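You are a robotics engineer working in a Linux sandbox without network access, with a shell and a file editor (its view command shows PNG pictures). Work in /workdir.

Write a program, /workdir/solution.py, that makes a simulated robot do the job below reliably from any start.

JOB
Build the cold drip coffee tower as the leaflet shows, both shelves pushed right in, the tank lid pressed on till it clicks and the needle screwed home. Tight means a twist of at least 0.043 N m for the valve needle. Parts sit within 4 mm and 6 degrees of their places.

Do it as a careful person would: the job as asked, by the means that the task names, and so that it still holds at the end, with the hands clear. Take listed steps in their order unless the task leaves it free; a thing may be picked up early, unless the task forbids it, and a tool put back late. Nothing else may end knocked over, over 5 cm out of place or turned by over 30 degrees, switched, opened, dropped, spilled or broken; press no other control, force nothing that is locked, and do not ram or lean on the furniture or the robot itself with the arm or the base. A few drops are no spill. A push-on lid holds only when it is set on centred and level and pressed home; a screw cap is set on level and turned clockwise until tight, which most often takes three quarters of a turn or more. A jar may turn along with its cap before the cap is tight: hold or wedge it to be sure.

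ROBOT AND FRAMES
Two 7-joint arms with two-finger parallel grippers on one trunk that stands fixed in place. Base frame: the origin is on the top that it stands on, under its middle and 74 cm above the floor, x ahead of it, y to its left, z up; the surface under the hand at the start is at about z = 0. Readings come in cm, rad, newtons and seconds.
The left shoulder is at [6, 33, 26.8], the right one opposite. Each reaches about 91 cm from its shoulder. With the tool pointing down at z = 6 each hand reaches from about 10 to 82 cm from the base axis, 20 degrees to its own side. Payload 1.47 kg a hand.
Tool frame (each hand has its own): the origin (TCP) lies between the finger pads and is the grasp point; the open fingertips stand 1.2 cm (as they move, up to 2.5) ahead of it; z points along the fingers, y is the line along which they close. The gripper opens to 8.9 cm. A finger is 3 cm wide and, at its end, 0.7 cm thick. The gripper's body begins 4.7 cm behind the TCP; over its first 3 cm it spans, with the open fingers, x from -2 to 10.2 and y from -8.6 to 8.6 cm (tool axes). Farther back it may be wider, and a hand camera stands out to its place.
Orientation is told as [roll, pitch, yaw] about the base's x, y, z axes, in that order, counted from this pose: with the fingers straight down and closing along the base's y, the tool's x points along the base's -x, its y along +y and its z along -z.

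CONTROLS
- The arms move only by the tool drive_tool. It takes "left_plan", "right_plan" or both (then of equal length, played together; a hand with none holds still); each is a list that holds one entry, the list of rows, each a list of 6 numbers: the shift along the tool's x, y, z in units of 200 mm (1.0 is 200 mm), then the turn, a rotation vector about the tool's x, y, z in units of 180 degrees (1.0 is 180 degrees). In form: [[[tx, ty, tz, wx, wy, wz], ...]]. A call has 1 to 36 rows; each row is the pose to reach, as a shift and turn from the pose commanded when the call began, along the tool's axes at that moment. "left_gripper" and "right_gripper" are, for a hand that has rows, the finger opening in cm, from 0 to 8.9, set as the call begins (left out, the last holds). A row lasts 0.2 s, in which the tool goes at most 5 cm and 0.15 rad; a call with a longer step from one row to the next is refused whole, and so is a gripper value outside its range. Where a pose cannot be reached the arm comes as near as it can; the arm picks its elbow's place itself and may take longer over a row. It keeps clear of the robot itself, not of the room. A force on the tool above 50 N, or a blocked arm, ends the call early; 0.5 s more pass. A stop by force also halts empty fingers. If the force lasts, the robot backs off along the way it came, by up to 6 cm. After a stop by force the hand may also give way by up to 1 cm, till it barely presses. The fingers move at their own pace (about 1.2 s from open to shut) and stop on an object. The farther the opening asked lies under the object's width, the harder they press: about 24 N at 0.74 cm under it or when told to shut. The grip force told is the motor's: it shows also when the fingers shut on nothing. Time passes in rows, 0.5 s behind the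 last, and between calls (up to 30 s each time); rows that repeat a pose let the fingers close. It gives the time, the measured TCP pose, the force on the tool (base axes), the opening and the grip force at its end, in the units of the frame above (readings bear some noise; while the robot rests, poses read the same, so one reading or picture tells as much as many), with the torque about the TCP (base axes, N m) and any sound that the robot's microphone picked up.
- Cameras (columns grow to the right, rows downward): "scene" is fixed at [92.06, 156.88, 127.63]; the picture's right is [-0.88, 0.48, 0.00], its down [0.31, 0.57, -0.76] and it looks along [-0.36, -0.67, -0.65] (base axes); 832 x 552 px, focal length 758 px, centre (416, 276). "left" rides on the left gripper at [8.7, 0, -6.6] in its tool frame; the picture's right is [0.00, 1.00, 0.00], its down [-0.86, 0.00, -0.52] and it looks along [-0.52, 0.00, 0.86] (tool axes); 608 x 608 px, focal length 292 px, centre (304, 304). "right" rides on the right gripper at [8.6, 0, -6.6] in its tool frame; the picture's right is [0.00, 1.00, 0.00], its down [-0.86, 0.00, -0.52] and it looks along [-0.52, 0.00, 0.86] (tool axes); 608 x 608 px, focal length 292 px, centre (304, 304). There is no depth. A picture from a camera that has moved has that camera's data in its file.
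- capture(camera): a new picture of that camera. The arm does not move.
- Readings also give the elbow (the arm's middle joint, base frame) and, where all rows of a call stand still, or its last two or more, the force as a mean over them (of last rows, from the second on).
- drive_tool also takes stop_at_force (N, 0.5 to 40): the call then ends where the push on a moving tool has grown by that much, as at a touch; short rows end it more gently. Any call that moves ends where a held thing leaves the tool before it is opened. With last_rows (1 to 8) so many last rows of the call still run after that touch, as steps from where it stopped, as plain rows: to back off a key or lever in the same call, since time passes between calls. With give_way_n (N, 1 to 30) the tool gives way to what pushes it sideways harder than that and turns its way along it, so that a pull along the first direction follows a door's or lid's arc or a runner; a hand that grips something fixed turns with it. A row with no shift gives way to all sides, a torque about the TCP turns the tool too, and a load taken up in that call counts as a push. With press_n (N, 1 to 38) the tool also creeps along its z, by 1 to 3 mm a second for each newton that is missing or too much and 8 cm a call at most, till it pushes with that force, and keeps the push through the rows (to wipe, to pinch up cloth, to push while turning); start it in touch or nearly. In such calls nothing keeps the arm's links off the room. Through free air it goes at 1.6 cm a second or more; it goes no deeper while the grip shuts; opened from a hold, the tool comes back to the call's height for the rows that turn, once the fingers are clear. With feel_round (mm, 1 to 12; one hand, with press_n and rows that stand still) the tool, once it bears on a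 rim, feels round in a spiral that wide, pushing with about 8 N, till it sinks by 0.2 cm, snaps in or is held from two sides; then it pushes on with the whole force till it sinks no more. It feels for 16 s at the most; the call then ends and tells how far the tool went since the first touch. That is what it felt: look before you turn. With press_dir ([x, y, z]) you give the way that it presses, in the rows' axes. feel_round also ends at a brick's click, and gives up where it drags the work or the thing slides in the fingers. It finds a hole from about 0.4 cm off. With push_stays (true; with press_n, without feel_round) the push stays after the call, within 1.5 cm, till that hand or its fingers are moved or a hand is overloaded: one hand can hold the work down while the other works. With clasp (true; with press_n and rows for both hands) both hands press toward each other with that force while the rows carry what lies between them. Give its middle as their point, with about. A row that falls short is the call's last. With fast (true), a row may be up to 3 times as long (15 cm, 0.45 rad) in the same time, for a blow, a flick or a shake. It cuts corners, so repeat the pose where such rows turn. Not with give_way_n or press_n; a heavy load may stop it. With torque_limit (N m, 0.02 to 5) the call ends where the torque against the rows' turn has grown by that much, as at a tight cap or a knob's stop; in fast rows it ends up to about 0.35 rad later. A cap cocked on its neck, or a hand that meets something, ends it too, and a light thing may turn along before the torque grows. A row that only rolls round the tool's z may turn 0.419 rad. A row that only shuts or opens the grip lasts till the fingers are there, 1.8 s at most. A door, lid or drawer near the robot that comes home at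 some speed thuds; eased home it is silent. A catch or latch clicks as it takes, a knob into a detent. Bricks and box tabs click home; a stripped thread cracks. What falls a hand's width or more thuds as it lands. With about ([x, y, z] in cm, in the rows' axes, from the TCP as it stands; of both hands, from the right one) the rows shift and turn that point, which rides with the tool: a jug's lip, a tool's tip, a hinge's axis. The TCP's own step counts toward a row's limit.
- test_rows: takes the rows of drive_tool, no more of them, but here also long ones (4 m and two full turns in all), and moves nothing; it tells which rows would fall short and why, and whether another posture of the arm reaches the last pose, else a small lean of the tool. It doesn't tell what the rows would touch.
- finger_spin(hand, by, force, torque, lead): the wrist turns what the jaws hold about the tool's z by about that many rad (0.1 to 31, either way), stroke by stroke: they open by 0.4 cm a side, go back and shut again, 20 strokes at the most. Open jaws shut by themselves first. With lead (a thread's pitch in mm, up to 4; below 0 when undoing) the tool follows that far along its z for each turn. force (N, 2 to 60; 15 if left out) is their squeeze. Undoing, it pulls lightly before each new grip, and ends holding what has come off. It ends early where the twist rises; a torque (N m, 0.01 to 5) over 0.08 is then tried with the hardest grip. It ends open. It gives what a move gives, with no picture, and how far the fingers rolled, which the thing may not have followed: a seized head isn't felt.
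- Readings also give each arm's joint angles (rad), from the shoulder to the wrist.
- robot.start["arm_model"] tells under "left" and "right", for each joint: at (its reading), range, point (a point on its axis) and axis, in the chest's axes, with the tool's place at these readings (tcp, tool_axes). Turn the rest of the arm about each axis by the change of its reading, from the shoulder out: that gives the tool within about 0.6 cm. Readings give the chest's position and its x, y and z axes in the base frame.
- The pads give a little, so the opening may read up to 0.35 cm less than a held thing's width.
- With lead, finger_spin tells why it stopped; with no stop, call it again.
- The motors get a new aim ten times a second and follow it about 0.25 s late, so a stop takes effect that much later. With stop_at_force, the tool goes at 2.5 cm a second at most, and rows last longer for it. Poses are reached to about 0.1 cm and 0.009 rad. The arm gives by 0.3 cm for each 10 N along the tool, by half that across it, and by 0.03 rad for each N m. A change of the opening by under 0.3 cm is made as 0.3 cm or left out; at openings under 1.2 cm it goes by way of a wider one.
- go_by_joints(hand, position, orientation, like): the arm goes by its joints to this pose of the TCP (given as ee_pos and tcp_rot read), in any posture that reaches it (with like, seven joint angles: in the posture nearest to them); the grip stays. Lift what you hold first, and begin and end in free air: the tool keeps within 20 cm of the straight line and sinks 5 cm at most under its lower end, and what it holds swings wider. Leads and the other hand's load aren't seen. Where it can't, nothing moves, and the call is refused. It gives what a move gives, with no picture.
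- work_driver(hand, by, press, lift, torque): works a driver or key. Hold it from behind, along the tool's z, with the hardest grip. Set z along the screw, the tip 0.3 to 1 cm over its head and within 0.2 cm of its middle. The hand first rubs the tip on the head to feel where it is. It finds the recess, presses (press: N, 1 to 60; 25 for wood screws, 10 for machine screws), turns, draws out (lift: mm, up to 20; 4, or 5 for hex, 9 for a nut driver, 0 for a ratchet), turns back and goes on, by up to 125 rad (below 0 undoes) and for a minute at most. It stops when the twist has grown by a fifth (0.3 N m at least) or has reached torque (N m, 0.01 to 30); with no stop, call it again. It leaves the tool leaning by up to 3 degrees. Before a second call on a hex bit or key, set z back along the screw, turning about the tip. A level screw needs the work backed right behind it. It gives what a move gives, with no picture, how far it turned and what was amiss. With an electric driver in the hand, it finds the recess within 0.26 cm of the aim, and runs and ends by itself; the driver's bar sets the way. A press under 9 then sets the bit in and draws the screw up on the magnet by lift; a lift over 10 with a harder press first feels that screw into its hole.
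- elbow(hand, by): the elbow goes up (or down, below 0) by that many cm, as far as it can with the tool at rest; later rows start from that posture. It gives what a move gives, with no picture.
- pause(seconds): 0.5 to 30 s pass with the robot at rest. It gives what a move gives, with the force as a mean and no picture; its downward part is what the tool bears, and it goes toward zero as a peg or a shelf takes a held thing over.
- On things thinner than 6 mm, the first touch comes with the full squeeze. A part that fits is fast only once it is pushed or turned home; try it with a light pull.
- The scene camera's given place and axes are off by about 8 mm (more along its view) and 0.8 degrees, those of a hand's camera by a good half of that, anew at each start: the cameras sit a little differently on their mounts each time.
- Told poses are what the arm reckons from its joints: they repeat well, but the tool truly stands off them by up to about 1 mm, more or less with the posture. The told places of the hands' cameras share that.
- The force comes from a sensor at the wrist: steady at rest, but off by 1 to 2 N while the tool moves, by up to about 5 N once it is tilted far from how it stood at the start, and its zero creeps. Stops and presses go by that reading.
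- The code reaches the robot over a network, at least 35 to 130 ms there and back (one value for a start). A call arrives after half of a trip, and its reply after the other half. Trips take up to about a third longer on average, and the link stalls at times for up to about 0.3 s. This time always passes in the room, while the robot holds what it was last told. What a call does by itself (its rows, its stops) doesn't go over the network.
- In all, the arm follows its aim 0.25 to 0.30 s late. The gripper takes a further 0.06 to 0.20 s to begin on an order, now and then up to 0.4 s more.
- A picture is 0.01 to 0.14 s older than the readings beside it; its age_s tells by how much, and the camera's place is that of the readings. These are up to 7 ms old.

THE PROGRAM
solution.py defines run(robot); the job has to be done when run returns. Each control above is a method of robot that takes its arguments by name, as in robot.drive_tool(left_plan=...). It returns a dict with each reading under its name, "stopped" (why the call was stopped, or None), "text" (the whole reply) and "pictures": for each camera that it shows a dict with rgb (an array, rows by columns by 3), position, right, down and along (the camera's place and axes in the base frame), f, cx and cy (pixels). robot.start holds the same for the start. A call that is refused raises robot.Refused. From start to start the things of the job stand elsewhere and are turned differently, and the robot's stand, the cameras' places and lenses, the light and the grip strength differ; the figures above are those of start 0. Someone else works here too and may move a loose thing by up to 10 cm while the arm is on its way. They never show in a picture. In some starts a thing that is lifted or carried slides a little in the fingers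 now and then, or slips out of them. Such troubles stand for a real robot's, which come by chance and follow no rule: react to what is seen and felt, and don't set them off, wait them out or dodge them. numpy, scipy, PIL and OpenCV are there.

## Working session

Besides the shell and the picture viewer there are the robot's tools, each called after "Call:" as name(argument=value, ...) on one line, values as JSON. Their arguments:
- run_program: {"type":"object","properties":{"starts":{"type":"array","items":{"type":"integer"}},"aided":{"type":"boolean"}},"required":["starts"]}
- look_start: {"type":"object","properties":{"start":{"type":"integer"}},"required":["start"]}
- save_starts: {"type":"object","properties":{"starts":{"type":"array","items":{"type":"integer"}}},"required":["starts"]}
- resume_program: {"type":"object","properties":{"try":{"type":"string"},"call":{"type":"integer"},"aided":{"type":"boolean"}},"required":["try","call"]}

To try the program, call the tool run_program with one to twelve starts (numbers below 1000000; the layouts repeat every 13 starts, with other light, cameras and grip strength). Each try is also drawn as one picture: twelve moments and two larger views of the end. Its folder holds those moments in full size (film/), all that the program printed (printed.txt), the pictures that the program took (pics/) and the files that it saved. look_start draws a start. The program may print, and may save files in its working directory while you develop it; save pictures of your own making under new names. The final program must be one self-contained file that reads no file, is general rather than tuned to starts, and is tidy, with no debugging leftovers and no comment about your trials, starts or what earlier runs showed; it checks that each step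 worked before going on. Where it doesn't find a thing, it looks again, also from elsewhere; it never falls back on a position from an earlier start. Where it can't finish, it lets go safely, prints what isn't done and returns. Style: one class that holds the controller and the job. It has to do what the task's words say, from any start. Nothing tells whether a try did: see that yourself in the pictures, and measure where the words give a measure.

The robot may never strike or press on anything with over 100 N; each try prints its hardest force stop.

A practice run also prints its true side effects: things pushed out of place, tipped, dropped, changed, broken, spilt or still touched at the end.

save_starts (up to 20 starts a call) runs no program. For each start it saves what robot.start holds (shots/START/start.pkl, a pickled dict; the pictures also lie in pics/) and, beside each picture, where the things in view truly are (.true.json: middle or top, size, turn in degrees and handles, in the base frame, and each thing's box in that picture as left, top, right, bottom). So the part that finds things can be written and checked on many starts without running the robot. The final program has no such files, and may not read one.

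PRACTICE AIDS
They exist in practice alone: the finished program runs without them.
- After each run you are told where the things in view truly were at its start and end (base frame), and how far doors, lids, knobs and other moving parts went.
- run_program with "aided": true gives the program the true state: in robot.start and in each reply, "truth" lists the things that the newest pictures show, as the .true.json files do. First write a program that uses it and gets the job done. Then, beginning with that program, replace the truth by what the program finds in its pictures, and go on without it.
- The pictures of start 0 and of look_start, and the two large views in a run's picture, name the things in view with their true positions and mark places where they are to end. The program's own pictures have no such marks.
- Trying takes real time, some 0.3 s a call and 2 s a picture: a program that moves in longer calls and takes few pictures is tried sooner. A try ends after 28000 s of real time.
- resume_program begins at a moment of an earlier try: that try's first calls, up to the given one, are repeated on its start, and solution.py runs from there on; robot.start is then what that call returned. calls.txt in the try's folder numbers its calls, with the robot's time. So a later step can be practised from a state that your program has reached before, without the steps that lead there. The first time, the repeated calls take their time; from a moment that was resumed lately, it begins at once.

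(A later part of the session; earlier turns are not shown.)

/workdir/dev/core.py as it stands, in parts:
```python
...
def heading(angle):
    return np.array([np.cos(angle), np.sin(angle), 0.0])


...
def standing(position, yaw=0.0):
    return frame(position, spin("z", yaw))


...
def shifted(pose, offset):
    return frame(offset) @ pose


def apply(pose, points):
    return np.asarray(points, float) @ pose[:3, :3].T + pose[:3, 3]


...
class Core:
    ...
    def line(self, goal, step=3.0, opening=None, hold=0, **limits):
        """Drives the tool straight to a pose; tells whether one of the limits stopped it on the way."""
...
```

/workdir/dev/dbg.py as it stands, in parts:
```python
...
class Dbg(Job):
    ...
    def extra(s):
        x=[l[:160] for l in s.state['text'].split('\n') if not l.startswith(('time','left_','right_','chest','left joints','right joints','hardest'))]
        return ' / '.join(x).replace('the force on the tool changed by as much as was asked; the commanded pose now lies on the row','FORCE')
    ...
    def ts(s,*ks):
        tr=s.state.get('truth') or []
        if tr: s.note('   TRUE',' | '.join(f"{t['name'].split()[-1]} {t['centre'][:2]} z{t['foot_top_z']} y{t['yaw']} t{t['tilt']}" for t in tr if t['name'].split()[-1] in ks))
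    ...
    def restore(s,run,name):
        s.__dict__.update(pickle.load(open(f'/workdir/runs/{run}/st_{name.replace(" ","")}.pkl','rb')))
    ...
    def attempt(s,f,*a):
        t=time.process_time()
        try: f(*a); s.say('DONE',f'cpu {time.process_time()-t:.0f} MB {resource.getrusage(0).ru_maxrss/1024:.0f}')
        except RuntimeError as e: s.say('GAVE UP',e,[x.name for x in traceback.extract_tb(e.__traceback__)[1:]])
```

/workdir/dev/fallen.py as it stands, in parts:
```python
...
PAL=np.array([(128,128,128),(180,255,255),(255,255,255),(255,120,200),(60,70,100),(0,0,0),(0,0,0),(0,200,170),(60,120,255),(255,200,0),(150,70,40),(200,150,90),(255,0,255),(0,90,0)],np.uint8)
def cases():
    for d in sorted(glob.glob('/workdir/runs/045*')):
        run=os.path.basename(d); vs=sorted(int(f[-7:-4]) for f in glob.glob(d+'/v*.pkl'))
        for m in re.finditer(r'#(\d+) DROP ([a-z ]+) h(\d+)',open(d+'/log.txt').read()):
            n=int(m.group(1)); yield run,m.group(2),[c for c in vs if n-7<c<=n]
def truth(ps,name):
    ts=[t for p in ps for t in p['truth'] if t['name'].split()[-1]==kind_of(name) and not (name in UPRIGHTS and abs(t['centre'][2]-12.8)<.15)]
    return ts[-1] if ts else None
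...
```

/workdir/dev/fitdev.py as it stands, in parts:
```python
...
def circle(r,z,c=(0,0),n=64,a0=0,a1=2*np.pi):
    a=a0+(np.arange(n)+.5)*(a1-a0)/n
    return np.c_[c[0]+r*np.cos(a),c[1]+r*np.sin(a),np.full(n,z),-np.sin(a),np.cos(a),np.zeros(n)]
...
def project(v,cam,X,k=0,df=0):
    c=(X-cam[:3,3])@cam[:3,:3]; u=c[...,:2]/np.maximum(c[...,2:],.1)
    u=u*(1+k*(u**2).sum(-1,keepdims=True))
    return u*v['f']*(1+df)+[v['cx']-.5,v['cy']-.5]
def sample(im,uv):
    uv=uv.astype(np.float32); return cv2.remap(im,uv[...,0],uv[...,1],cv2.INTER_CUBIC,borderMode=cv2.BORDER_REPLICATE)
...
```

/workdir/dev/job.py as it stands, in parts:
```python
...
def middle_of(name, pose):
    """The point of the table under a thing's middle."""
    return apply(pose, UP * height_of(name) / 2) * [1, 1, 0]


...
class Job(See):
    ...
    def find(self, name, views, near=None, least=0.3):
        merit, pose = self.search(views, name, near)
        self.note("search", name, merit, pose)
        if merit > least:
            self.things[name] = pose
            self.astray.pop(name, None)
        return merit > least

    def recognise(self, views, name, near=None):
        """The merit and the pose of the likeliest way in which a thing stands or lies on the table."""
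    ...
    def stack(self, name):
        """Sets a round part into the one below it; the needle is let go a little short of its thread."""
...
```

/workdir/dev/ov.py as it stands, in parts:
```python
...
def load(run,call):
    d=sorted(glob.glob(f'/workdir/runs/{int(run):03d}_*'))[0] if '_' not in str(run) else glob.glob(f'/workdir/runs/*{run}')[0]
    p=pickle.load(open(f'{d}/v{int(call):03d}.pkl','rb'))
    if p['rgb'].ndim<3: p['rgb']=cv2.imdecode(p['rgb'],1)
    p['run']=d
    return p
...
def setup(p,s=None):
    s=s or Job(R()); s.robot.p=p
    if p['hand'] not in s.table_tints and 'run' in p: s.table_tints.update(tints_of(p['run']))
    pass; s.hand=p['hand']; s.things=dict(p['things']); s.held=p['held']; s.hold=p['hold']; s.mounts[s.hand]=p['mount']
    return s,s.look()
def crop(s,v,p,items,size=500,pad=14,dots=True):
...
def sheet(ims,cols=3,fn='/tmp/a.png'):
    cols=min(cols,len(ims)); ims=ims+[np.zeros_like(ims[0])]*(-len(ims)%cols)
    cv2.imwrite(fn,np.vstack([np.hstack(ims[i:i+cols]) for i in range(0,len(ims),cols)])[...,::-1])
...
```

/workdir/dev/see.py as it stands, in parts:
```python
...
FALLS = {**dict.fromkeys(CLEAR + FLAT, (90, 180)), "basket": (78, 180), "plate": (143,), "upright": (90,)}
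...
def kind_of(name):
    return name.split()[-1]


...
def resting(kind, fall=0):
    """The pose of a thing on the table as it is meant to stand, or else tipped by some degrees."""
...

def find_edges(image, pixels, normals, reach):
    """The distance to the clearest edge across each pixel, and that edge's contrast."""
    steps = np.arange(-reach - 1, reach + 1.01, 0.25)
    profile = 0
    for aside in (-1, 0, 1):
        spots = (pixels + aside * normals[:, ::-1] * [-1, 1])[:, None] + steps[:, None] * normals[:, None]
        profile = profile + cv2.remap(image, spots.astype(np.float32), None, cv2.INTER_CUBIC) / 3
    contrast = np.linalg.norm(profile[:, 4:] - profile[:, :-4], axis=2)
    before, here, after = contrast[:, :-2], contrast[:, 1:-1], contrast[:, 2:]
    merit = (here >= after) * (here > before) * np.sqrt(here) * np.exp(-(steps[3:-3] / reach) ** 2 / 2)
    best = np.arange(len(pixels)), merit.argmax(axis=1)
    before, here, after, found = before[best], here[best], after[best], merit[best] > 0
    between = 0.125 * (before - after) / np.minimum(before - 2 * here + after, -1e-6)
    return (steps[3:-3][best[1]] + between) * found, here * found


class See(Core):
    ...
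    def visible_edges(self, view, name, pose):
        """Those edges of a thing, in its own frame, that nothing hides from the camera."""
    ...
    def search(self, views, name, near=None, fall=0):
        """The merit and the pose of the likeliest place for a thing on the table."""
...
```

```bash
cd /workdir; sed -n '/^class See/,$p' dev/see.py; cat dev/surv.py | head -50; ls runs/067_start154 | grep '^v'
```

```text
class See(Core):
    def __init__(self, robot):
        super().__init__(robot)
        self.mounts = {"left": CAMERA, "right": CAMERA, "scene": np.eye(4)}
        self.table_tints = {}

    def solids_of(self, name, pose):
        return solids(SHAPES[kind_of(name)][1], pose)

    # ---- seeing ----

    def look(self, camera=None):
        """A labelled picture from the working hand's camera, or from the one named."""
        camera = camera or self.hand
        picture = self.call("capture", camera=camera)["pictures"][camera]
        rgb = np.ascontiguousarray(picture["rgb"])
        lab = cv2.cvtColor(rgb.astype(np.float32) / 255, cv2.COLOR_RGB2Lab)
        axes = Rotation.from_matrix(np.c_[picture["right"], picture["down"], picture["along"]]).as_matrix()
        tool = self.measured(camera) if camera in HANDS else frame(picture["position"], axes)
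        view = dict(hand=camera, tool=tool, f=picture["f"], centre=np.array([picture["cx"], picture["cy"]]) - 0.5,
                    lab=cv2.GaussianBlur(lab, (0, 0), 0.7), rgb=rgb, print=label_print(rgb))
        view["sight"] = self.sight_of(view)
        if camera not in self.table_tints:
            self.table_tints[camera] = self.table_tint(view)
        view["labels"] = label_colours(rgb, self.table_tints[camera])
        view["labels"][view["sight"] < np.inf] = view["print"][view["sight"] < np.inf] = LABELS["hidden"]
        return view

    def table_tint(self, view):
        """The commonest colour between the arms' feet and the hands' first places, which is the table top's."""
        corners = [chain["points"][0] for chain in self.chains.values()]
        corners += [self.robot.start[f"{hand}_ee_pos"] for hand in HANDS]
        spots = self.rng.dirichlet(np.full(4, 0.6), 1500) @ corners * [1, 1, 0]
        spots = spots[self.sample(view, "sight", spots) == np.inf]
        tints = self.sample({**view, "tint": tint_of(view["rgb"])}, "tint", spots)
        alike = np.all(np.abs(tints[:, None] - tints) < (0.2, 0.012, 0.012), axis=2)
        return np.median(tints[alike[alike.sum(axis=1).argmax()]], axis=0)

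    def sight_of(self, view):
        """How far the camera sees at each pixel before the robot is in the way."""
        camera, sight = self.camera(view), np.full(view["lab"].shape[:2], np.inf, np.float32)
        covers, body = [], [MAST]
        for hand in HANDS:
            arm = self.arm_balls(self.reading("joint angles", hand), hand)[1][0]
            balls = hand_balls(self.reading("opening", hand))
            balls[:, :3] = apply(self.measured(hand), balls[:, :3])
            if hand == view["hand"]:
                covers = [(0.0, balls[first + np.array(part)]) for first in (0, 13)
                          for part in (range(9), (5, 8, 9), (9, 10), (10, 11))]
                sight[int(view["centre"][1] + 0.78 * view["f"]):] = 0
            body += [arm[:12]] if hand == view["hand"] else [arm, balls]
        covers += [(np.linalg.norm(ball[:3] - camera[:3, 3]), ball[None]) for ball in np.vstack(body)]
        round_ball, drawn = unit(np.random.default_rng(0).normal(size=(150, 3))), sight.copy()
        for distance, balls in sorted(covers, key=lambda cover: -cover[0]):
            points = (balls[:, None, :3] + balls[:, None, 3:] * round_ball).reshape(-1, 3)
            points = points[(points - camera[:3, 3]) @ camera[:3, 2] > 1]
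            if len(points):
                cv2.fillConvexPoly(drawn, cv2.convexHull(self.project(view, points).astype(np.int32)), distance)
        sight[:3] = sight[-3:] = sight[:, :3] = sight[:, -3:] = 0
        return np.minimum(sight, drawn)

    def camera(self, view):
        return view["tool"] @ self.mounts[view["hand"]]

    def project(self, view, points, camera=None):
        camera = self.camera(view) if camera is None else camera
        local = (points - camera[:3, 3]) @ camera[:3, :3]
        return local[..., :2] / np.maximum(local[..., 2:], 0.01) * view["f"] + view["centre"]

    def sample(self, view, layer, points):
        pixels = np.clip(self.project(view, points) + 0.5, 0, np.array(view[layer].shape[1::-1]) - 1).astype(int)
        return view[layer][pixels[..., 1], pixels[..., 0]]

    def blanked(self, view, names):
        """The view with the colours of some known things taken out."""
        labels, camera = view["labels"].copy(), self.camera(view)
        for name in names:
            for slab in SHAPES[kind_of(name)][1]:
                points = apply(self.things[name], np.vstack([outline(slab, 0.1)[0] + z * UP for z in slab[2:4]]))
                if min((points - camera[:3, 3]) @ camera[:3, 2]) > 1:
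                    hull = cv2.convexHull(self.project(view, points).astype(np.int32))
                    cv2.fillConvexPoly(labels, hull, LABELS["hidden"])
        return {**view, "labels": labels}

    def visible_edges(self, view, name, pose):
        """Those edges of a thing, in its own frame, that nothing hides from the camera."""
        eye = self.camera(view)[:3, 3]
        edges = edges_from(kind_of(name), apply(np.linalg.inv(pose), eye))
        points = apply(pose, edges[:, :3])
        in_sight = self.sample(view, "sight", points) > np.linalg.norm(points - eye, axis=1)
        edges, points = edges[in_sight], points[in_sight]
        depths = np.r_[0.2, 0.4, np.arange(0.8, 32, 0.8)]
        rays = points[:, None] + np.minimum(depths, np.linalg.norm(eye - points, axis=1)[:, None])[..., None] \
            * unit(eye - points)[:, None]
        things = {other: at for other, at in self.things.items() if other not in CLEAR and apart(at, pose) < 35}
        if self.held:
            things[self.held] = view["tool"] @ self.hold
        screens = [s for other, at in {**things, name: pose}.items() for s in self.solids_of(other, at)]
        return edges[np.all(distance_to(screens, rays) > -0.03, axis=1)]

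    def fit(self, views, name, pose, slack, reach=0.5, pivot=None, mount_slack=np.zeros(6)):
        """Moves a pose, and if asked the camera's mount, till the thing's edges lie on those seen.

        Gives the pose, the mount and the share of the edges that were found.
        """
        pivot = standing(pose[:3, 3], yaw_of(pose)) if pivot is None else pivot
        slack, change = np.r_[slack, mount_slack], np.zeros(12)
        free = np.flatnonzero(slack)

        def moved(change):
            return pivot @ nudge(change[:6]) @ np.linalg.inv(pivot) @ pose

        def pixels(view, points, change):
            return self.project(view, apply(moved(change), points), self.camera(view) @ nudge(change[6:]))

        for stage, share in enumerate((1, 0.7, 0.5, 0.35, 0.2, 0.1, 0, 0)):
            if stage % 3 == 0:
                visible = [(view, self.visible_edges(view, name, moved(change))) for view in views]
                visible = [(view, edges) for view, edges in visible if len(edges) > 8]
            if not visible:
                return pose, self.mounts[self.hand], 0.0
            rows = []
            for view, edges in visible:
                at = pixels(view, edges[:, :3], change)
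                normals = unit(pixels(view, edges[:, :3] + 0.01 * edges[:, 3:], change) - at)[:, ::-1] * [-1, 1]
                distance = np.linalg.norm(apply(moved(change), edges[:, :3]) - self.camera(view)[:3, 3], axis=1)
                width = 1.5 + share * reach * view["f"] / np.median(distance)
                offsets, contrast = find_edges(view["lab"], at, normals, width)
                slopes = [((pixels(view, edges[:, :3], change + tiny) - at) * normals).sum(axis=1) / 1e-4
                          for tiny in 1e-4 * np.eye(12)[free]]
                rows.append(np.c_[offsets, contrast, np.full(len(at), width), np.transpose(slopes)])
            rows = np.vstack(rows)
            (offsets, contrast, width), slopes, step = rows[:, :3].T, rows[:, 3:], np.zeros(len(free))
            for _ in range(6):
                miss = offsets - slopes @ step
                weights = contrast ** 2 / (contrast ** 2 + 2) / (1 + (3 * miss / width) ** 2) ** 1.5 / width ** 2
                step = np.linalg.solve(slopes.T @ (slopes * weights[:, None]) + np.diag(slack[free] ** -2.0),
                                       slopes.T @ (weights * offsets) - change[free] / slack[free] ** 2)
            change[free] += step
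        found = np.sum((np.abs(miss) < 0.9) & (contrast > 1.2)) / max(len(miss), 45)
        return moved(change), self.mounts[self.hand] @ nudge(change[6:]), found

    def colour_match(self, views, kind, places, fall=0):
        """How well a thing resting at each place (x, y, yaw) suits the colours in each view."""
        inside, colours, around = probes(kind, fall)
        local = np.vstack([inside, around])
        flat = (places[:, :2] @ [1, 1j])[:, None] + np.exp(1j * places[:, 2:]) * (local @ [1, 1j, 0])
        points = np.dstack([flat.real, flat.imag, np.broadcast_to(local[:, 2], flat.shape)])
        own, matches = colours[0], []
        for view in views:
            on, off = np.split(self.sample(view, layer_of(kind), points), [len(inside)], axis=1)
            hits = (on == colours) + 0.6 * np.isin(on, [LABELS[colour] for colour in ALIKE.get((kind, bool(fall)), ())])
            filled = hits.sum(axis=1) / (0.7 * (on != LABELS["hidden"]).sum(axis=1) + 0.3 * len(inside))
            if kind == "leaflet":
                # Its print shows from the front only.
                fronts = unit(np.c_[np.sin(places[:, 2]), -np.cos(places[:, 2]), np.full(len(places), 0.59)])
                filled *= (fronts * unit(self.camera(view)[:3, 3] - points.mean(axis=1))).sum(axis=1) > 0.4
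            matches.append(filled * ((off == LABELS["table"]).mean(axis=1) + 2 * (off != own).mean(axis=1)) / 3)
        return np.array(matches)

    def search(self, views, name, near=None, fall=0):
        """The merit and the pose of the likeliest place for a thing on the table."""
        kind = kind_of(name)
        (inside, colours, _), rest = probes(kind, fall), resting(kind, fall)
        turned = kind not in FALLS or kind == "upright" or fall % 180 > 0
        others = [s for s in self.obstacles([name]) if s[2] - s[14] < 0.5 and not (fall and kind == "upright")]

        def allowed(places):
            centres = np.c_[places[:, :2], np.ones(len(places))]
            within = np.linalg.norm(centres[:, :2] - ((30, 0) if near is None else near[:2]), axis=1)
            vacant = distance_to(others, centres) > (1 if turned else 2.2)
            return places[(within < (95 if near is None else 13)) & vacant]

        places, seed = [np.zeros((0, 3))], colours.min()
        for view in views:
            pixels = np.argwhere(view[layer_of(kind)] == seed)[:, ::-1]
            if len(pixels):
                count, camera = (12000 if turned else 2500) * (1 if near is None else 2), self.camera(view)
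                rays = np.c_[(self.rng.choice(pixels, count) - view["centre"]) / view["f"], np.ones(count)]
                rays, probe = rays @ camera[:3, :3].T, self.rng.choice(inside[colours == seed], count)
                hits = camera[:3, 3] + rays * ((probe[:, 2] - camera[2, 3]) / np.minimum(rays[:, 2], -0.01))[:, None]
                yaws = self.rng.uniform(-np.pi, np.pi, count) * turned
                flat = hits @ [1, 1j, 0] - np.exp(1j * yaws) * (probe @ [1, 1j, 0])
                seeds = allowed(np.c_[flat.real, flat.imag, yaws])
                places.append(seeds[np.argsort(-self.colour_match([view], kind, seeds, fall)[0])[:400]])
        places = np.vstack(places)
        if not len(places):
            return 0.0, None
        for spread, keep in ((1.0, 24), (0.5, 12), (0.25, 8), (0.12, 5), (0, 3)):
            ranked, places = places[np.argsort(-(self.colour_match(views, kind, places, fall) ** 2).sum(axis=0))], []
            while len(ranked) and len(places) < keep:
                places.append(ranked[0])
                ranked = ranked[(np.linalg.norm(ranked[:, :2] - ranked[0, :2], axis=1) > 3)
                                | (np.cos(ranked[:, 2] - ranked[0, 2]) < 0.8)]
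            if spread:
                jitter = self.rng.normal(size=(80, 1, 3)) * spread * [1, 1, 0.12 * turned]
                jitter[0] = 0
                places = allowed((np.reshape(places, (-1, 3)) + jitter).reshape(-1, 3))
        best = 0.0, None
        if turned and kind in FALLS:
            # Colours tell little about which way a fallen part points.
            first, *further = places
            places = [place + (0, 0, yaw) for yaw in (np.pi, 0) for place in further]
            places += [first + (0, 0, yaw) for yaw in TURNS]
        for place in places:
            pose, matches = standing((*place[:2], 0), place[2]), self.colour_match(views, kind, place[None], fall)[:, 0]
            shown = [np.mean(self.sample(view, "sight", apply(pose, inside)) == np.inf) > 0.7 for view in views]
            chosen = [i for i in np.argsort(-matches)[:3] if shown[i] or matches[i] == matches.max()]
            reach = 2.5 if kind == "leaflet" else 1.0 if fall else 0.6
            fitted, _, found = self.fit([views[i] for i in chosen], name, pose @ rest,
                                        ON_TABLE * [1, 1, 1, 1, 1, 2 * turned], reach, pose)
            pose = fitted @ np.linalg.inv(rest)
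            matches = self.colour_match(views, kind, np.array([[*pose[:2, 3], yaw_of(pose)]]), fall)
            merit = found * matches[chosen].mean()
            if merit > best[0]:
                best = merit, fitted
        return best
"""offline check of the survey's searches on saved runs"""
import sys,os; os.environ['OMP_NUM_THREADS']='1'; sys.path.insert(0,'/workdir/dev')
from ov import *
import re
from fake import LAY
def survey_views(run):
    d=f'/workdir/runs/{run}'; log=open(d+'/log.txt').read()
    n=int(re.search(r'#(\d+) search lower shelf',log).group(1))
    ps=[load(run,f[-7:-4]) for f in sorted(glob.glob(d+'/v*.pkl')) if int(f[-7:-4])<=n]
    s=Job(R()); vs=[]
    for p in ps:
        s,v=setup(p,s); v['rgb']=p['rgb']; v['truth']=p['truth']; vs.append(v)
    s.things={k:ps[-1]['things'][k] for k in ['base'] if k in ps[-1]['things']}
    return s,vs
def true_of(vs):
    out={}
    for v in vs:
        for t in v['truth'] or []:
            L=out.setdefault(t['name'].split()[-1],[])
            if not any(np.linalg.norm(np.subtract(t['centre'][:2],u['centre'][:2]))<1 for u in L): L.append(t)
    return out
RUNS=[os.path.basename(os.path.dirname(f)) for f in sorted(glob.glob('/workdir/runs/*/log.txt')) if 'search lower shelf' in open(f).read()[:3000] and int(os.path.basename(os.path.dirname(f))[:3])>=36]
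if __name__=='__main__':
    print(RUNS)
    s,vs=survey_views(RUNS[-1]); T=true_of(vs)
    for k,L in T.items(): print(k,{a:b for a,b in L[0].items() if a not in('box','name')})
v379.pkl
v382.pkl
v385.pkl
v387.pkl
v390.pkl
```

```bash
cd /workdir; cat dev/ov.py; cat > /tmp/a.py <<'E'
import sys; sys.path.insert(0,'/workdir/dev')
from fallen import *
ims=[]
for c in (379,382,385,387,390):
    p=load('067_start154',c); s,v=setup(p); im=p['rgb'].copy()
    x,y=s.project(v,np.array([44.9,51.8,2.4])).astype(int); cv2.circle(im,(int(x),int(y)),40,(0,255,0),1)
    x,y=s.project(v,np.array([-3.75,47.64,3])).astype(int); cv2.circle(im,(int(x),int(y)),40,(255,0,0),1)
    ims.append(cv2.resize(im,(456,456)))
    if c==379: lab=cv2.resize(PAL[v['labels']],(456,456))
ims.append(lab); sheet(ims,3)
E
python3 /tmp/a.py
```

```text
"""ov.py run call[:name,name[:zoom]] ... -> /tmp/a.png ; overlays of the program's own belief"""
import sys,glob; sys.path.insert(0,'/workdir/dev')
from offline import *
from job import *
def load(run,call):
    d=sorted(glob.glob(f'/workdir/runs/{int(run):03d}_*'))[0] if '_' not in str(run) else glob.glob(f'/workdir/runs/*{run}')[0]
    p=pickle.load(open(f'{d}/v{int(call):03d}.pkl','rb'))
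    if p['rgb'].ndim<3: p['rgb']=cv2.imdecode(p['rgb'],1)
    p['run']=d
    return p
@lru_cache(None)
def tints_of(d):
    s=Job(R()); st=int(d.split('start')[1])%13; s.robot.start=pickle.load(open(f'/workdir/shots/{st}/start.pkl','rb'))
    for f in sorted(glob.glob(d+'/v*.pkl'))[:2]:
        p=load(d.split('/')[-1],f[-7:-4]); del p['run']; setup(p,s)
    return s.table_tints
class R:
    class Refused(Exception): pass
    def __init__(r): r.start=pickle.load(open('/workdir/shots/0/start.pkl','rb'))
    def capture(r,camera):
        p=r.p; T=p['tool']
        return {'pictures':{camera:p},camera+'_ee_pos':T[:3,3],camera+'_tcp_rot':Rotation.from_matrix(T[:3,:3]@TOOL_DOWN).as_euler('xyz'),camera+'_opening':p['opening'],camera+'_joint angles':p['q']}
def setup(p,s=None):
    s=s or Job(R()); s.robot.p=p
    if p['hand'] not in s.table_tints and 'run' in p: s.table_tints.update(tints_of(p['run']))
    pass; s.hand=p['hand']; s.things=dict(p['things']); s.held=p['held']; s.hold=p['hold']; s.mounts[s.hand]=p['mount']
    return s,s.look()
def crop(s,v,p,items,size=500,pad=14,dots=True):
    pts=[s.project(v,apply(T,s.visible_edges(v,n,T)[:,:3])) for n,T in items]
    allp=np.vstack(pts+[np.zeros((0,2))])
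    if len(allp): c=(allp.min(0)+allp.max(0))/2; h=np.ptp(allp,axis=0).max()/2+pad
    else: c=np.array([304,304]); h=304
    z=size/2/h; M=np.array([[z,0,size/2-z*c[0]],[0,z,size/2-z*c[1]]])
    im=cv2.warpAffine(np.ascontiguousarray(p['rgb']),M,(size,size),flags=cv2.INTER_CUBIC)
    if dots:
        for q,col in zip(pts,[(255,0,0),(0,255,0),(255,0,255),(0,255,255)]*4):
            for x,y in q@M[:,:2].T+M[:,2]: cv2.circle(im,(int(round(x*16)),int(round(y*16))),14,col,-1,cv2.LINE_AA,4)
    return im
def sheet(ims,cols=3,fn='/tmp/a.png'):
    cols=min(cols,len(ims)); ims=ims+[np.zeros_like(ims[0])]*(-len(ims)%cols)
    cv2.imwrite(fn,np.vstack([np.hstack(ims[i:i+cols]) for i in range(0,len(ims),cols)])[...,::-1])
if __name__=='__main__':
    ims=[]
    for a in sys.argv[2:]:
        c,*r=a.split(':'); p=load(sys.argv[1],c); s,v=setup(p); names=r[0].replace('_',' ').split(',') if r else []
        ims.append(crop(s,v,p,[(n,v['tool']@s.hold if n==s.held else s.things[n]) for n in names],dots=len(r)<2))
    sheet(ims)
```

View /tmp/a.png

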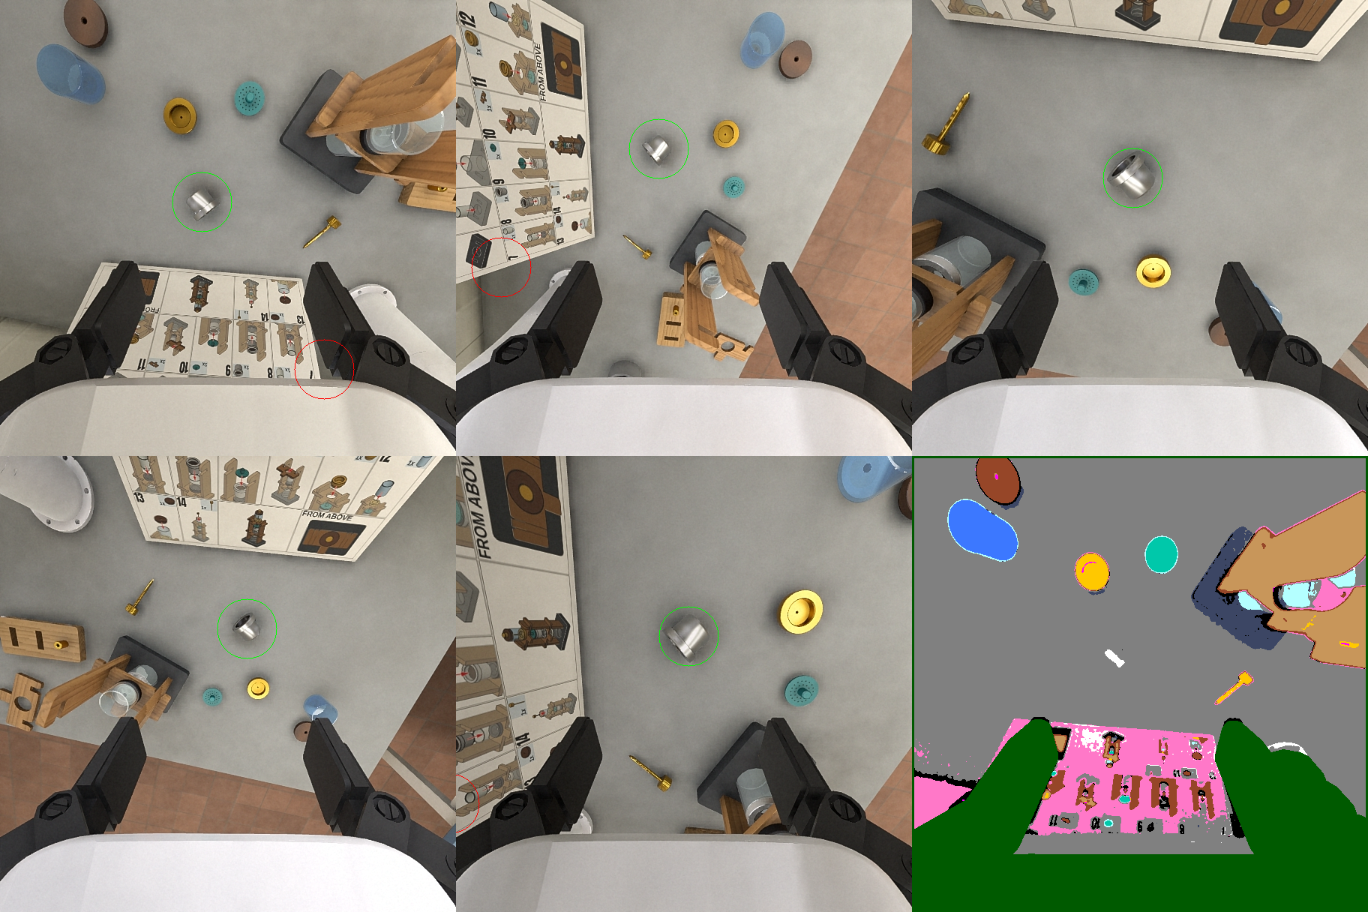

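```bash
cd /workdir; cat > solution.py <<'E'
import sys
sys.path.insert(0,'/workdir/dev')
from dbg import *
def run(robot):
    s=Dbg(robot); s.loud=True
    aims=dict(s.aims); s.restore('066_start154','basket'); s.aims=aims; s.ncall=299
    print(s.extra()); s.ts('basket')
    last=s.things.pop('basket'); s.astray['basket']=last
    s.line(shifted(s.aim,7*UP))
    s.attempt(s.assemble,'basket')
E
cat > /tmp/a.py <<'E'
import sys; sys.path.insert(0,'/workdir/dev')
from fallen import *
ps=[load('067_start154',c) for c in (379,382,385,387,390)]
s=None; vs=[]
for p in ps:
    s,v=setup(p,s); vs.append(v)
ims=[]
for idx in ((0,),(1,2),(3,4)):
    for fall in (78,180):
        V=[vs[i] for i in idx]
        m,pose=s.search(V,'basket',np.array([44.9,51.8,0]),fall)
        f=s.fit(V,'basket',pose,np.ones(6)*1e-3,0.3)[2]
        print(idx,fall,round(m,2),round(f,2),middle_of('basket',pose),pose[:3,2])
        ims.append(crop(s,V[-1],ps[idx[-1]],[('basket',pose)],300))
sheet(ims,2)
E
python3 /tmp/a.py
```

```text
(0,) 78 0.39 0.56 [45.4  50.59  0.  ] [-0.97  0.14  0.21]
(0,) 180 0.34 0.48 [45.3  50.54  0.  ] [ 0.  0. -1.]
(1, 2) 78 0.28 0.37 [45.51 53.    0.  ] [-0.03 -0.98  0.21]
(1, 2) 180 0.33 0.51 [44.73 52.66  0.  ] [ 0.  0. -1.]
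(3, 4) 78 0.3 0.47 [44.54 53.02  0.  ] [-0.95 -0.25  0.21]
(3, 4) 180 0.32 0.44 [46.18 50.45  0.  ] [ 0.  0. -1.]
```

Call:
resume_program(try="runs/065_start154", call=299, aided=true)

```text
start 154: the program ran to its end; ended at 590 s after 77 calls; force stops 0; side effects: none; picture: runs/068_start154/film.png
truly, at the start (base frame, cm): slate base middle [42.7, 25.9, 1.3], turned 28.0 degrees; slotted upright middle [21.1, 6.5, 12.8], turned 53.0 degrees; slotted shelf middle [46.0, 5.6, 0.5], turned 55.0 degrees; slotted upright middle [24.5, 10.9, 12.8], turned 53.0 degrees; slotted shelf middle [32.1, -6.4, 0.5], turned -58.0 degrees; coffee carafe middle [43.5, 54.7, 3.6], turned -103.0 degrees; funnel ring middle [55.9, 17.2, 0.9], turned 85.0 degrees; rubber collar middle [64.1, 29.1, 0.9], turned -46.0 degrees; brew glass middle [34.0, 40.6, 3.1], turned -136.0 degrees; coffee basket middle [47.4, 45.0, 2.0], turned 146.0 degrees; shower plate middle [55.4, 36.5, 1.2], turned 31.0 degrees; drip nozzle middle [58.5, 47.4, 1.2], turned -81.0 degrees; water tank middle [69.7, 57.6, 3.6], turned -50.0 degrees; tank lid middle [75.6, 52.5, 0.8], turned 133.0 degrees; valve needle middle [28.0, 35.4, 0.8], turned 77.0 degrees; parts block middle [24.5, 10.9, 2.3], turned 53.0 degrees
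truly, at the end (base frame, cm): slate base middle [42.7, 25.9, 1.3], turned 28.0 degrees; slotted upright middle [38.2, 23.5, 13.2], turned 28.0 degrees; slotted shelf middle [43.6, 24.6, 11.1], turned 28.0 degrees; slotted upright middle [47.3, 28.4, 13.2], turned 28.0 degrees; slotted shelf middle [32.1, -6.4, 0.5], turned -58.0 degrees; coffee carafe middle [42.7, 25.9, 4.4], turned -135.0 degrees; rubber collar middle [42.8, 26.0, 11.7], turned -133.0 degrees; coffee basket middle [42.9, 26.0, 16.1], turned 24.0 degrees; shower plate middle [55.4, 36.5, 1.2], turned 31.0 degrees; drip nozzle middle [58.5, 47.4, 1.2], turned -81.0 degrees; water tank middle [69.7, 57.6, 3.6], turned -50.0 degrees; tank lid middle [75.6, 52.5, 0.8], turned 133.0 degrees; valve needle middle [28.0, 35.4, 0.8], turned 77.0 degrees; parts block middle [24.4, 10.9, 2.3], turned 52.0 degrees
basket [50.21 51.42 0.00 y0.0 t0.0]
#306    TRUE basket [50.3, 51.4] z[0.0, 4.0] y140.0 t0
#309 refit basket 0.66 [0.06 0.03 0.  ] [50.27 51.46 0.00 y0.0 t0.0]
#312 refit basket 0.58 [ 0.05 -0.11  0.  ] [50.32 51.35 0.00 y0.0 t0.0]
#313 grip basket 5.34 27.1 [-0.05  0.12  0.01]
#314 LOST basket [50.33 51.40 8.92 y-0.0 t0.2]
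#315 CALL drive_tool it slipped out of the fingers
#315    from [-0.39  0.29 -0.01  2.2   0.    0.66 -0.92] to 0
#315 basket: it slipped out of the fingers
#318 recognise basket 0.90 0.47 0.25
#321 recognise basket 0.92 0.09 0.09
#321 hunted basket [50.16 51.67 0.00 y0.0 t0.0]
#321    TRUE basket [50.2, 51.5] z[0.0, 4.0] y146.0 t0
#324 refit basket 0.65 [ 0.04 -0.13  0.  ] [50.20 51.53 0.00 y0.0 t0.0]
#327 refit basket 0.59 [ 0.03 -0.07  0.  ] [50.24 51.46 0.00 y0.0 t0.0]
#328 grip basket 5.23 27.2 [-0.06  0.07  0.  ]
#330 LOST basket [50.23 51.45 9.03 y0.0 t0.1]
#330 basket: it slipped out of the fingers
#333 recognise basket 0.95 0.26 0.20
#336 recognise basket 0.86 0.00 0.00
#336 hunted basket [49.91 49.79 0.00 y0.0 t0.0]
#336    TRUE basket [50.0, 49.7] z[0.0, 4.0] y141.0 t0
#339 refit basket 0.65 [ 0.06 -0.11  0.  ] [49.96 49.68 0.00 y0.0 t0.0]
#342 refit basket 0.56 [ 0.02 -0.1   0.  ] [49.98 49.58 0.00 y0.0 t0.0]
#343 grip basket 5.3 27.4 [-0.09  0.13 -0.01]
#344 LOST basket [49.97 49.51 8.84 y-0.0 t0.0]
#345 CALL drive_tool it slipped out of the fingers
#345    from [-0.33  0.27 -0.04  2.24  0.02  0.64 -1.42] to 0
#345 basket: it slipped out of the fingers
#348 recognise basket 0.94 0.29 0.16
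#351 recognise basket 0.90 0.07 0.07
#351 hunted basket [49.77 49.38 0.00 y0.0 t0.0]
#351    TRUE basket [49.8, 49.3] z[0.0, 4.0] y145.0 t0
#355 refit basket 0.68 [ 0.06 -0.05  0.  ] [49.83 49.34 0.00 y0.0 t0.0]
#358 refit basket 0.51 [ 0.06 -0.06  0.  ] [49.89 49.27 0.00 y0.0 t0.0]
#359 grip basket 5.3 27.1 [-0.09  0.08 -0.03]
#365    TRUE basket [48.2, 28.9] z[28.4, 32.5] y24.0 t0
#365 hold basket 0.49 [ 0.01 -0.01  0.  ] [ 0.05 -0.01 -0.  ]
#365 hold basket 0.65 [-0.16 -0.01  0.13] [ 0.12 -1.77 -0.  ]
#365 hold basket 0.40 [-0.05 -0.    0.88] [-0.03 -1.01 -0.  ]
#365 hold basket 0.40 [-0.17 -0.    0.99] [ 0.06 -2.33  0.  ]
#365    belief [48.08 28.98 28.42 y-121.3 t0.2]
#365 refit glass 0.92 [-0.01 -0.11  0.  ] [42.81 26.03 10.95 y-31.4 t0.0]
#372 lowered (0, 0) 0.02 [-0.2 -0.7 -0.4]
#376 refit basket 0.92 [ 0.05  0.06 -0.16] [42.86 26.10 13.90 y-121.4 t0.0]
#376    TRUE basket [42.9, 26.0] z[14.1, 18.1] y24.0 t0
#376 DONE cpu 23 MB 210
```

View /tmp/a.png

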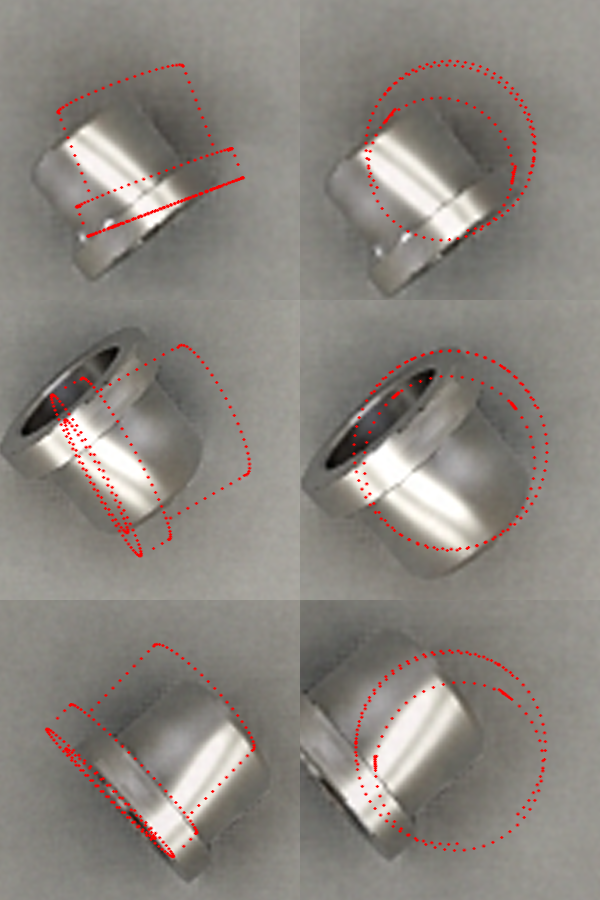

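```bash
cd /workdir; head -12 runs/068_start154/printed.txt | cut -c1-250; cat > dev/cases.py <<'E'
"""all saved hunts with truth"""
import sys,os; os.environ['OMP_NUM_THREADS']='1'; sys.path.insert(0,'/workdir/dev')
from fallen import *
def hunts():
    for f in sorted(glob.glob('/workdir/runs/*/log.txt')):
        d=os.path.dirname(f); run=os.path.basename(d)
        if int(run[:3])<45: continue
        log=open(f).read(); seen=[]
        for m in re.finditer(r'#(\d+) recognise ([a-z ]+?) [\d.]',log):
            n,name=int(m.group(1)),m.group(2)
            seen.append((n,name))
        for (n0,a),(n1,b) in zip(seen,seen[1:]):
            if a==b and 0<n1-n0<8 and all(os.path.exists(f'{d}/v{n:03d}.pkl') for n in (n0,n1)): yield run,a,[n0,n1]
if __name__=='__main__':
    out=[]; had=set()
    for run,name,calls in list(hunts())+[c for c in cases()]:
        try: ps=[load(run,c) for c in calls]
        except Exception as e: continue
        if not ps or not ps[-1]['truth']: continue
        t=truth(ps,name)
        if not t or name in ('needle','block','base') or name in SHELVES: continue
        key=(run,name,tuple(t['centre']),calls[-1])
        if key in had: continue
        had.add(key); out.append((run,name,calls,t))
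    pickle.dump(out,open('/workdir/dev/cases.pkl','wb'))
    from collections import Counter
    print(Counter((kind_of(n),round(t['tilt']/10)*10) for _,n,_,t in out))
E
python3 dev/cases.py; nproc
```

```text
#299    TRUE basket [50.3, 51.4] z[0.0, 4.0] y140.0 t0
#300 SAVED basket 466.80
#303 recognise basket 0.78 0.29 0.04
#306 recognise basket 0.83 0.00 0.00
#306 hunted basket [50.21 51.42 0.00 y0.0 t0.0]
#306    TRUE basket [50.3, 51.4] z[0.0, 4.0] y140.0 t0
#309 refit basket 0.66 [0.06 0.03 0.  ] [50.27 51.46 0.00 y0.0 t0.0]
#312 refit basket 0.58 [ 0.05 -0.11  0.  ] [50.32 51.35 0.00 y0.0 t0.0]
#313 grip basket 5.34 27.1 [-0.05  0.12  0.01]
#314 LOST basket [50.33 51.40 8.92 y-0.0 t0.2]
#315 CALL drive_tool it slipped out of the fingers
Counter({('upright', 0): 501, ('upright', 90): 195, ('upright', 10): 127, ('tank', 40): 110, ('basket', 80): 28, ('lid', 180): 24, ('nozzle', 0): 24, ('carafe', 0): 23, ('ring', 0): 20, ('carafe', 90): 16, ('glass', 90): 16, ('basket', 0): 13, ('plate', 0): 12, ('tank', 0): 10, ('lid', 0): 8, ('tank', 90): 8, ('collar', 0): 6, ('basket', 40): 6, ('upright', 80): 3, ('glass', 0): 3, ('basket', 180): 2, ('plate', 140): 2, ('lid', 160): 2, ('lid', 90): 1, ('upright', 100): 1, ('collar', 180): 1, ('carafe', 180): 1, ('lid', 40): 1, ('collar', 90): 1})
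2
```

```bash
cd /workdir; cp -r dev dev_old7; cat > dev/rec.py <<'E'
"""recognise on saved hunts"""
import sys,os; os.environ['OMP_NUM_THREADS']='1'; sys.path.insert(0,'/workdir/dev')
from fallen import *
import time
from multiprocessing import Pool
C=pickle.load(open('/workdir/dev/cases.pkl','rb'))
kinds=sys.argv[1].split(',')
C=[c for c in C if kind_of(c[1]) in kinds and round(c[3]['tilt']) in (0,78,90,180,143)]
def one(c):
    run,name,calls,t=c
    cv2.setNumThreads(1)
    s=None; vs=[]; ps=[load(run,k) for k in calls]
    for p in ps: s,v=setup(p,s); vs.append(v)
    s.things.pop(name,None); s.held=None
    cen=np.array(t['centre'])
    if cen[2]>4.5: return None
    ok=[s.sample(v,'sight',cen+np.array([[2,0,0],[-2,0,0],[0,2,0],[0,-2,0.]])).min()==np.inf for v in vs]
    if not ok[-1]: return None
    t0=time.process_time()
    m,pose=s.recognise(vs,name,cen*[1,1,0]+(2,1,0))
    if pose is None: return f"{run[:3]}_{run[9:]} {calls[-1]} {name} t{t['tilt']} NONE",None
    tilt=np.degrees(np.arccos(np.clip(pose[2,2],-1,1))); err=np.linalg.norm(middle_of(name,pose)[:2]-cen[:2])
    bad=abs(tilt-t['tilt'])>5 or err>0.5
    return f"{run[:3]}_{run[9:]} {calls[-1]} {name} t{t['tilt']}->{tilt:.0f} m{m:.2f} e{err:.1f} {sum(ok)}v {time.process_time()-t0:.0f}s"+' BAD'*int(bad),crop(s,vs[-1],ps[-1],[(name,pose)],170) if t['tilt'] else None
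if __name__=='__main__':
    with Pool(2) as P: R_=[r for r in P.map(one,C,1) if r]
    print(' | '.join(r[0] for r in R_)); print(sum('BAD' in r[0] or 'NONE' in r[0] for r in R_),'bad of',len(R_))
    ims=[r[1] for r in R_ if r[1] is not None]
    if ims: sheet(ims,8)
E
time python3 dev/rec.py basket
```

```text
048_59 261 basket t0->0 m0.83 e0.1 2v 4s | 050_60 51 basket t180->180 m0.49 e0.1 2v 3s | 050_61 161 basket t78->78 m0.31 e1.0 2v 4s BAD | 050_61 163 basket t78->78 m0.37 e1.0 2v 4s BAD | 050_61 165 basket t78->78 m0.39 e1.1 2v 4s BAD | 050_61 167 basket t78->78 m0.40 e1.2 2v 4s BAD | 050_61 169 basket t78->78 m0.32 e1.1 2v 4s BAD | 050_61 234 basket t78->78 m0.29 e1.3 2v 3s BAD | 050_61 237 basket t78->78 m0.32 e1.2 2v 3s BAD | 050_61 240 basket t78->78 m0.30 e1.1 2v 3s BAD | 050_61 244 basket t78->78 m0.34 e1.0 2v 3s BAD | 050_61 248 basket t78->78 m0.28 e1.4 2v 3s BAD | 050_64 52 basket t0->0 m0.90 e0.1 2v 3s | 050_67 116 basket t0->0 m0.75 e0.1 2v 3s | 055_70 300 basket t0->0 m0.91 e0.0 2v 1s | 062_113 305 basket t0->0 m0.68 e0.0 2v 4s | 067_154 382 basket t78->78 m0.30 e0.8 2v 4s BAD | 067_154 385 basket t78->78 m0.35 e0.9 2v 4s BAD | 067_154 387 basket t78->78 m0.28 e2.3 2v 4s BAD | 067_154 390 basket t78->78 m0.31 e0.9 2v 4s BAD | 068_154 306 basket t0->0 m0.83 e0.1 2v 1s | 068_154 321 basket t0->0 m0.92 e0.2 2v 4s | 068_154 336 basket t0->0 m0.85 e0.1 2v 0s | 068_154 351 basket t0->0 m0.91 e0.1 2v 4s | 045_40 89 basket t0->0 m0.61 e0.2 2v 3s | 045_41 96 basket t0->0 m0.75 e0.1 2v 3s | 045_43 86 basket t78->78 m0.25 e1.6 2v 3s BAD | 045_44 81 basket t180->180 m0.39 e0.2 2v 3s | 045_46 89 basket t0->0 m0.61 e0.1 2v 3s | 045_47 89 basket t78->78 m0.15 e3.3 2v 3s BAD | 045_48 86 basket t78->78 m0.46 e0.4 1v 2s | 045_50 80 basket t0->0 m0.76 e0.0 2v 3s
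16 bad of 32
real	1m13.292s
user	2m5.350s
sys	0m3.324s
```

View /tmp/a.png

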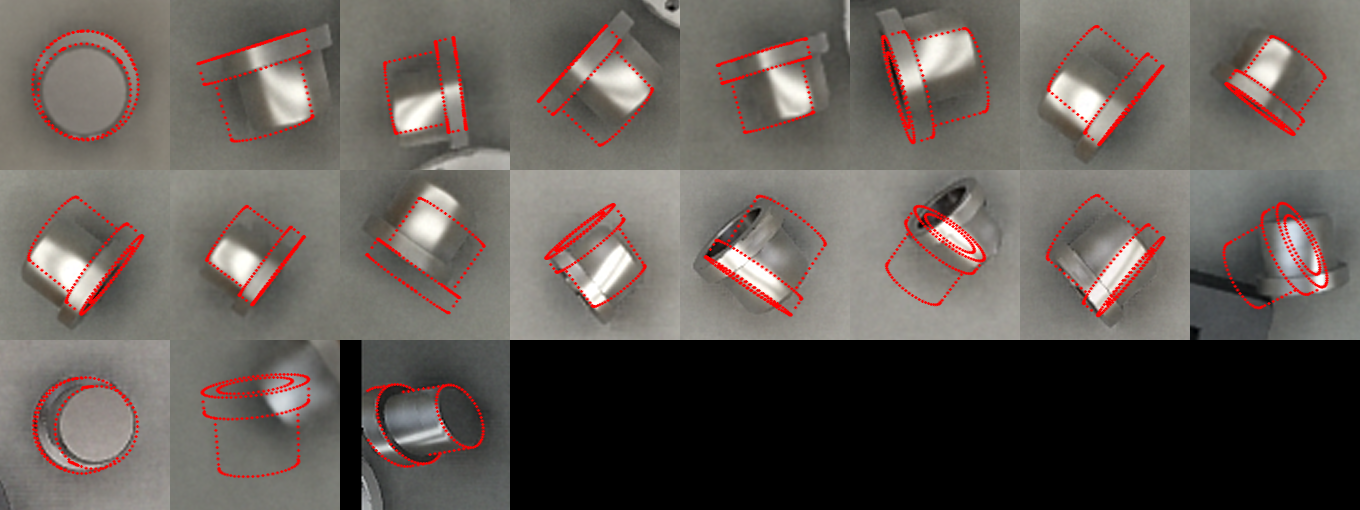

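```bash
cd /workdir; python3 - <<'E'
p='dev/see.py'; s=open(p).read()
def sub(old,new):
    global s
    assert s.count(old)==1,(s.count(old),old)
    s=s.replace(old,new)
sub('''def find_edges(image''','''def edge_maps(image):
    """For eight directions, how clearly an edge lies across them at or next to each pixel, however faint it is."""
    detail = image - cv2.GaussianBlur(image, (0, 0), 3)
    slopes = np.stack([cv2.Sobel(detail, -1, 1, 0), cv2.Sobel(detail, -1, 0, 1)], axis=-1) / 8
    across = np.dstack([((slopes @ heading(k * np.pi / 8)[:2]) ** 2).sum(axis=2) for k in range(8)])
    return cv2.dilate((across / ((slopes ** 2).sum(axis=(2, 3))[..., None] + 0.3)) ** 3, np.ones((3, 3)))


def find_edges(image''')
sub('''    def search(self, views, name, near=None, fall=0):''','''    def sweep(self, views, name, spot, fall):
        """The few places (x, y, yaw) round a spot where a fallen part's edges lie best on those seen."""
        shifts, finds = np.mgrid[-3:3.1:0.2, -3:3.1:0.2, 0:1].reshape(3, -1).T, []
        for yaw in np.radians(np.arange(0, 360, 10)) if fall % 180 else [0]:
            pose, scores = standing((*spot, 0), yaw) @ resting(kind_of(name), fall), np.zeros(len(shifts))
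            for view in views:
                edges = self.visible_edges(view, name, pose)
                points, onward = apply(pose, edges[:, :3]), apply(pose, edges[:, :3] + 0.01 * edges[:, 3:])
                runs = np.angle((self.project(view, onward) - self.project(view, points)) @ [1, 1j])
                clear = self.sample(view, "edges", points + shifts[:, None])
                scores += clear[:, range(len(runs)), np.rint(8 * runs / np.pi + 4).astype(int) % 8].sum(axis=1) \\
                    / max(len(runs), 45)
            finds.append((scores.max(), np.r_[spot + shifts[scores.argmax(), :2], yaw]))
        return [place for _, place in sorted(finds, key=lambda find: -find[0])[:4]]

    def search(self, views, name, near=None, fall=0):''')
sub('''        if turned and kind in FALLS:
            # Colours tell little about which way a fallen part points.
            first, *further = places
''','''        # Colours tell little about which way a fallen part points, and bare steel is coloured like the table.
        if fall and kind != "upright":
            spots = [place[:2] for i, place in enumerate(places)
                     if all(np.linalg.norm((place - other)[:2]) > 2 for other in places[:i])]
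            edged = [{**view, "edges": edge_maps(view["lab"])} for view in views]
            places = [place for spot in spots for place in self.sweep(edged, name, spot, fall)]
        elif kind == "upright":
            first, *further = places
''')
sub("reach = 2.5 if kind == \"leaflet\" else 1.0 if fall else 0.6","reach = 2.5 if kind == \"leaflet\" else 0.6 if not fall else 1.0 if kind == \"upright\" else 0.25")
open(p,'w').write(s)
E
time python3 dev/rec.py basket
```

```text
048_59 261 basket t0->0 m0.83 e0.1 2v 9s | 050_60 51 basket t180->180 m0.49 e0.1 2v 5s | 050_61 161 basket t78->78 m0.43 e0.1 2v 8s | 050_61 163 basket t78->78 m0.44 e0.1 2v 8s | 050_61 165 basket t78->78 m0.44 e0.1 2v 9s | 050_61 167 basket t78->78 m0.44 e0.1 2v 8s | 050_61 169 basket t78->78 m0.42 e0.0 2v 11s | 050_61 234 basket t78->78 m0.40 e0.0 2v 8s | 050_61 237 basket t78->78 m0.41 e0.0 2v 6s | 050_61 240 basket t78->78 m0.43 e0.0 2v 8s | 050_61 244 basket t78->78 m0.42 e0.0 2v 7s | 050_61 248 basket t78->78 m0.41 e0.1 2v 8s | 050_64 52 basket t0->0 m0.90 e0.1 2v 6s | 050_67 116 basket t0->0 m0.75 e0.1 2v 5s | 055_70 300 basket t0->0 m0.91 e0.0 2v 1s | 062_113 305 basket t0->0 m0.68 e0.0 2v 9s | 067_154 382 basket t78->78 m0.47 e0.2 2v 9s | 067_154 385 basket t78->78 m0.43 e0.2 2v 10s | 067_154 387 basket t78->78 m0.45 e0.2 2v 9s | 067_154 390 basket t78->78 m0.43 e0.2 2v 10s | 068_154 306 basket t0->0 m0.83 e0.1 2v 0s | 068_154 321 basket t0->0 m0.92 e0.2 2v 12s | 068_154 336 basket t0->0 m0.85 e0.1 2v 0s | 068_154 351 basket t0->0 m0.91 e0.1 2v 13s | 045_40 89 basket t0->0 m0.61 e0.2 2v 10s | 045_41 96 basket t0->0 m0.75 e0.1 2v 11s | 045_43 86 basket t78->78 m0.43 e0.1 2v 10s | 045_44 81 basket t180->180 m0.47 e0.1 2v 5s | 045_46 89 basket t0->0 m0.61 e0.1 2v 7s | 045_47 89 basket t78->78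 m0.27 e0.1 2v 4s | 045_48 86 basket t78->78 m0.46 e0.4 1v 4s | 045_50 80 basket t0->0 m0.76 e0.0 2v 9s
0 bad of 32
real	2m19.701s
user	4m20.650s
sys	0m5.568s
```

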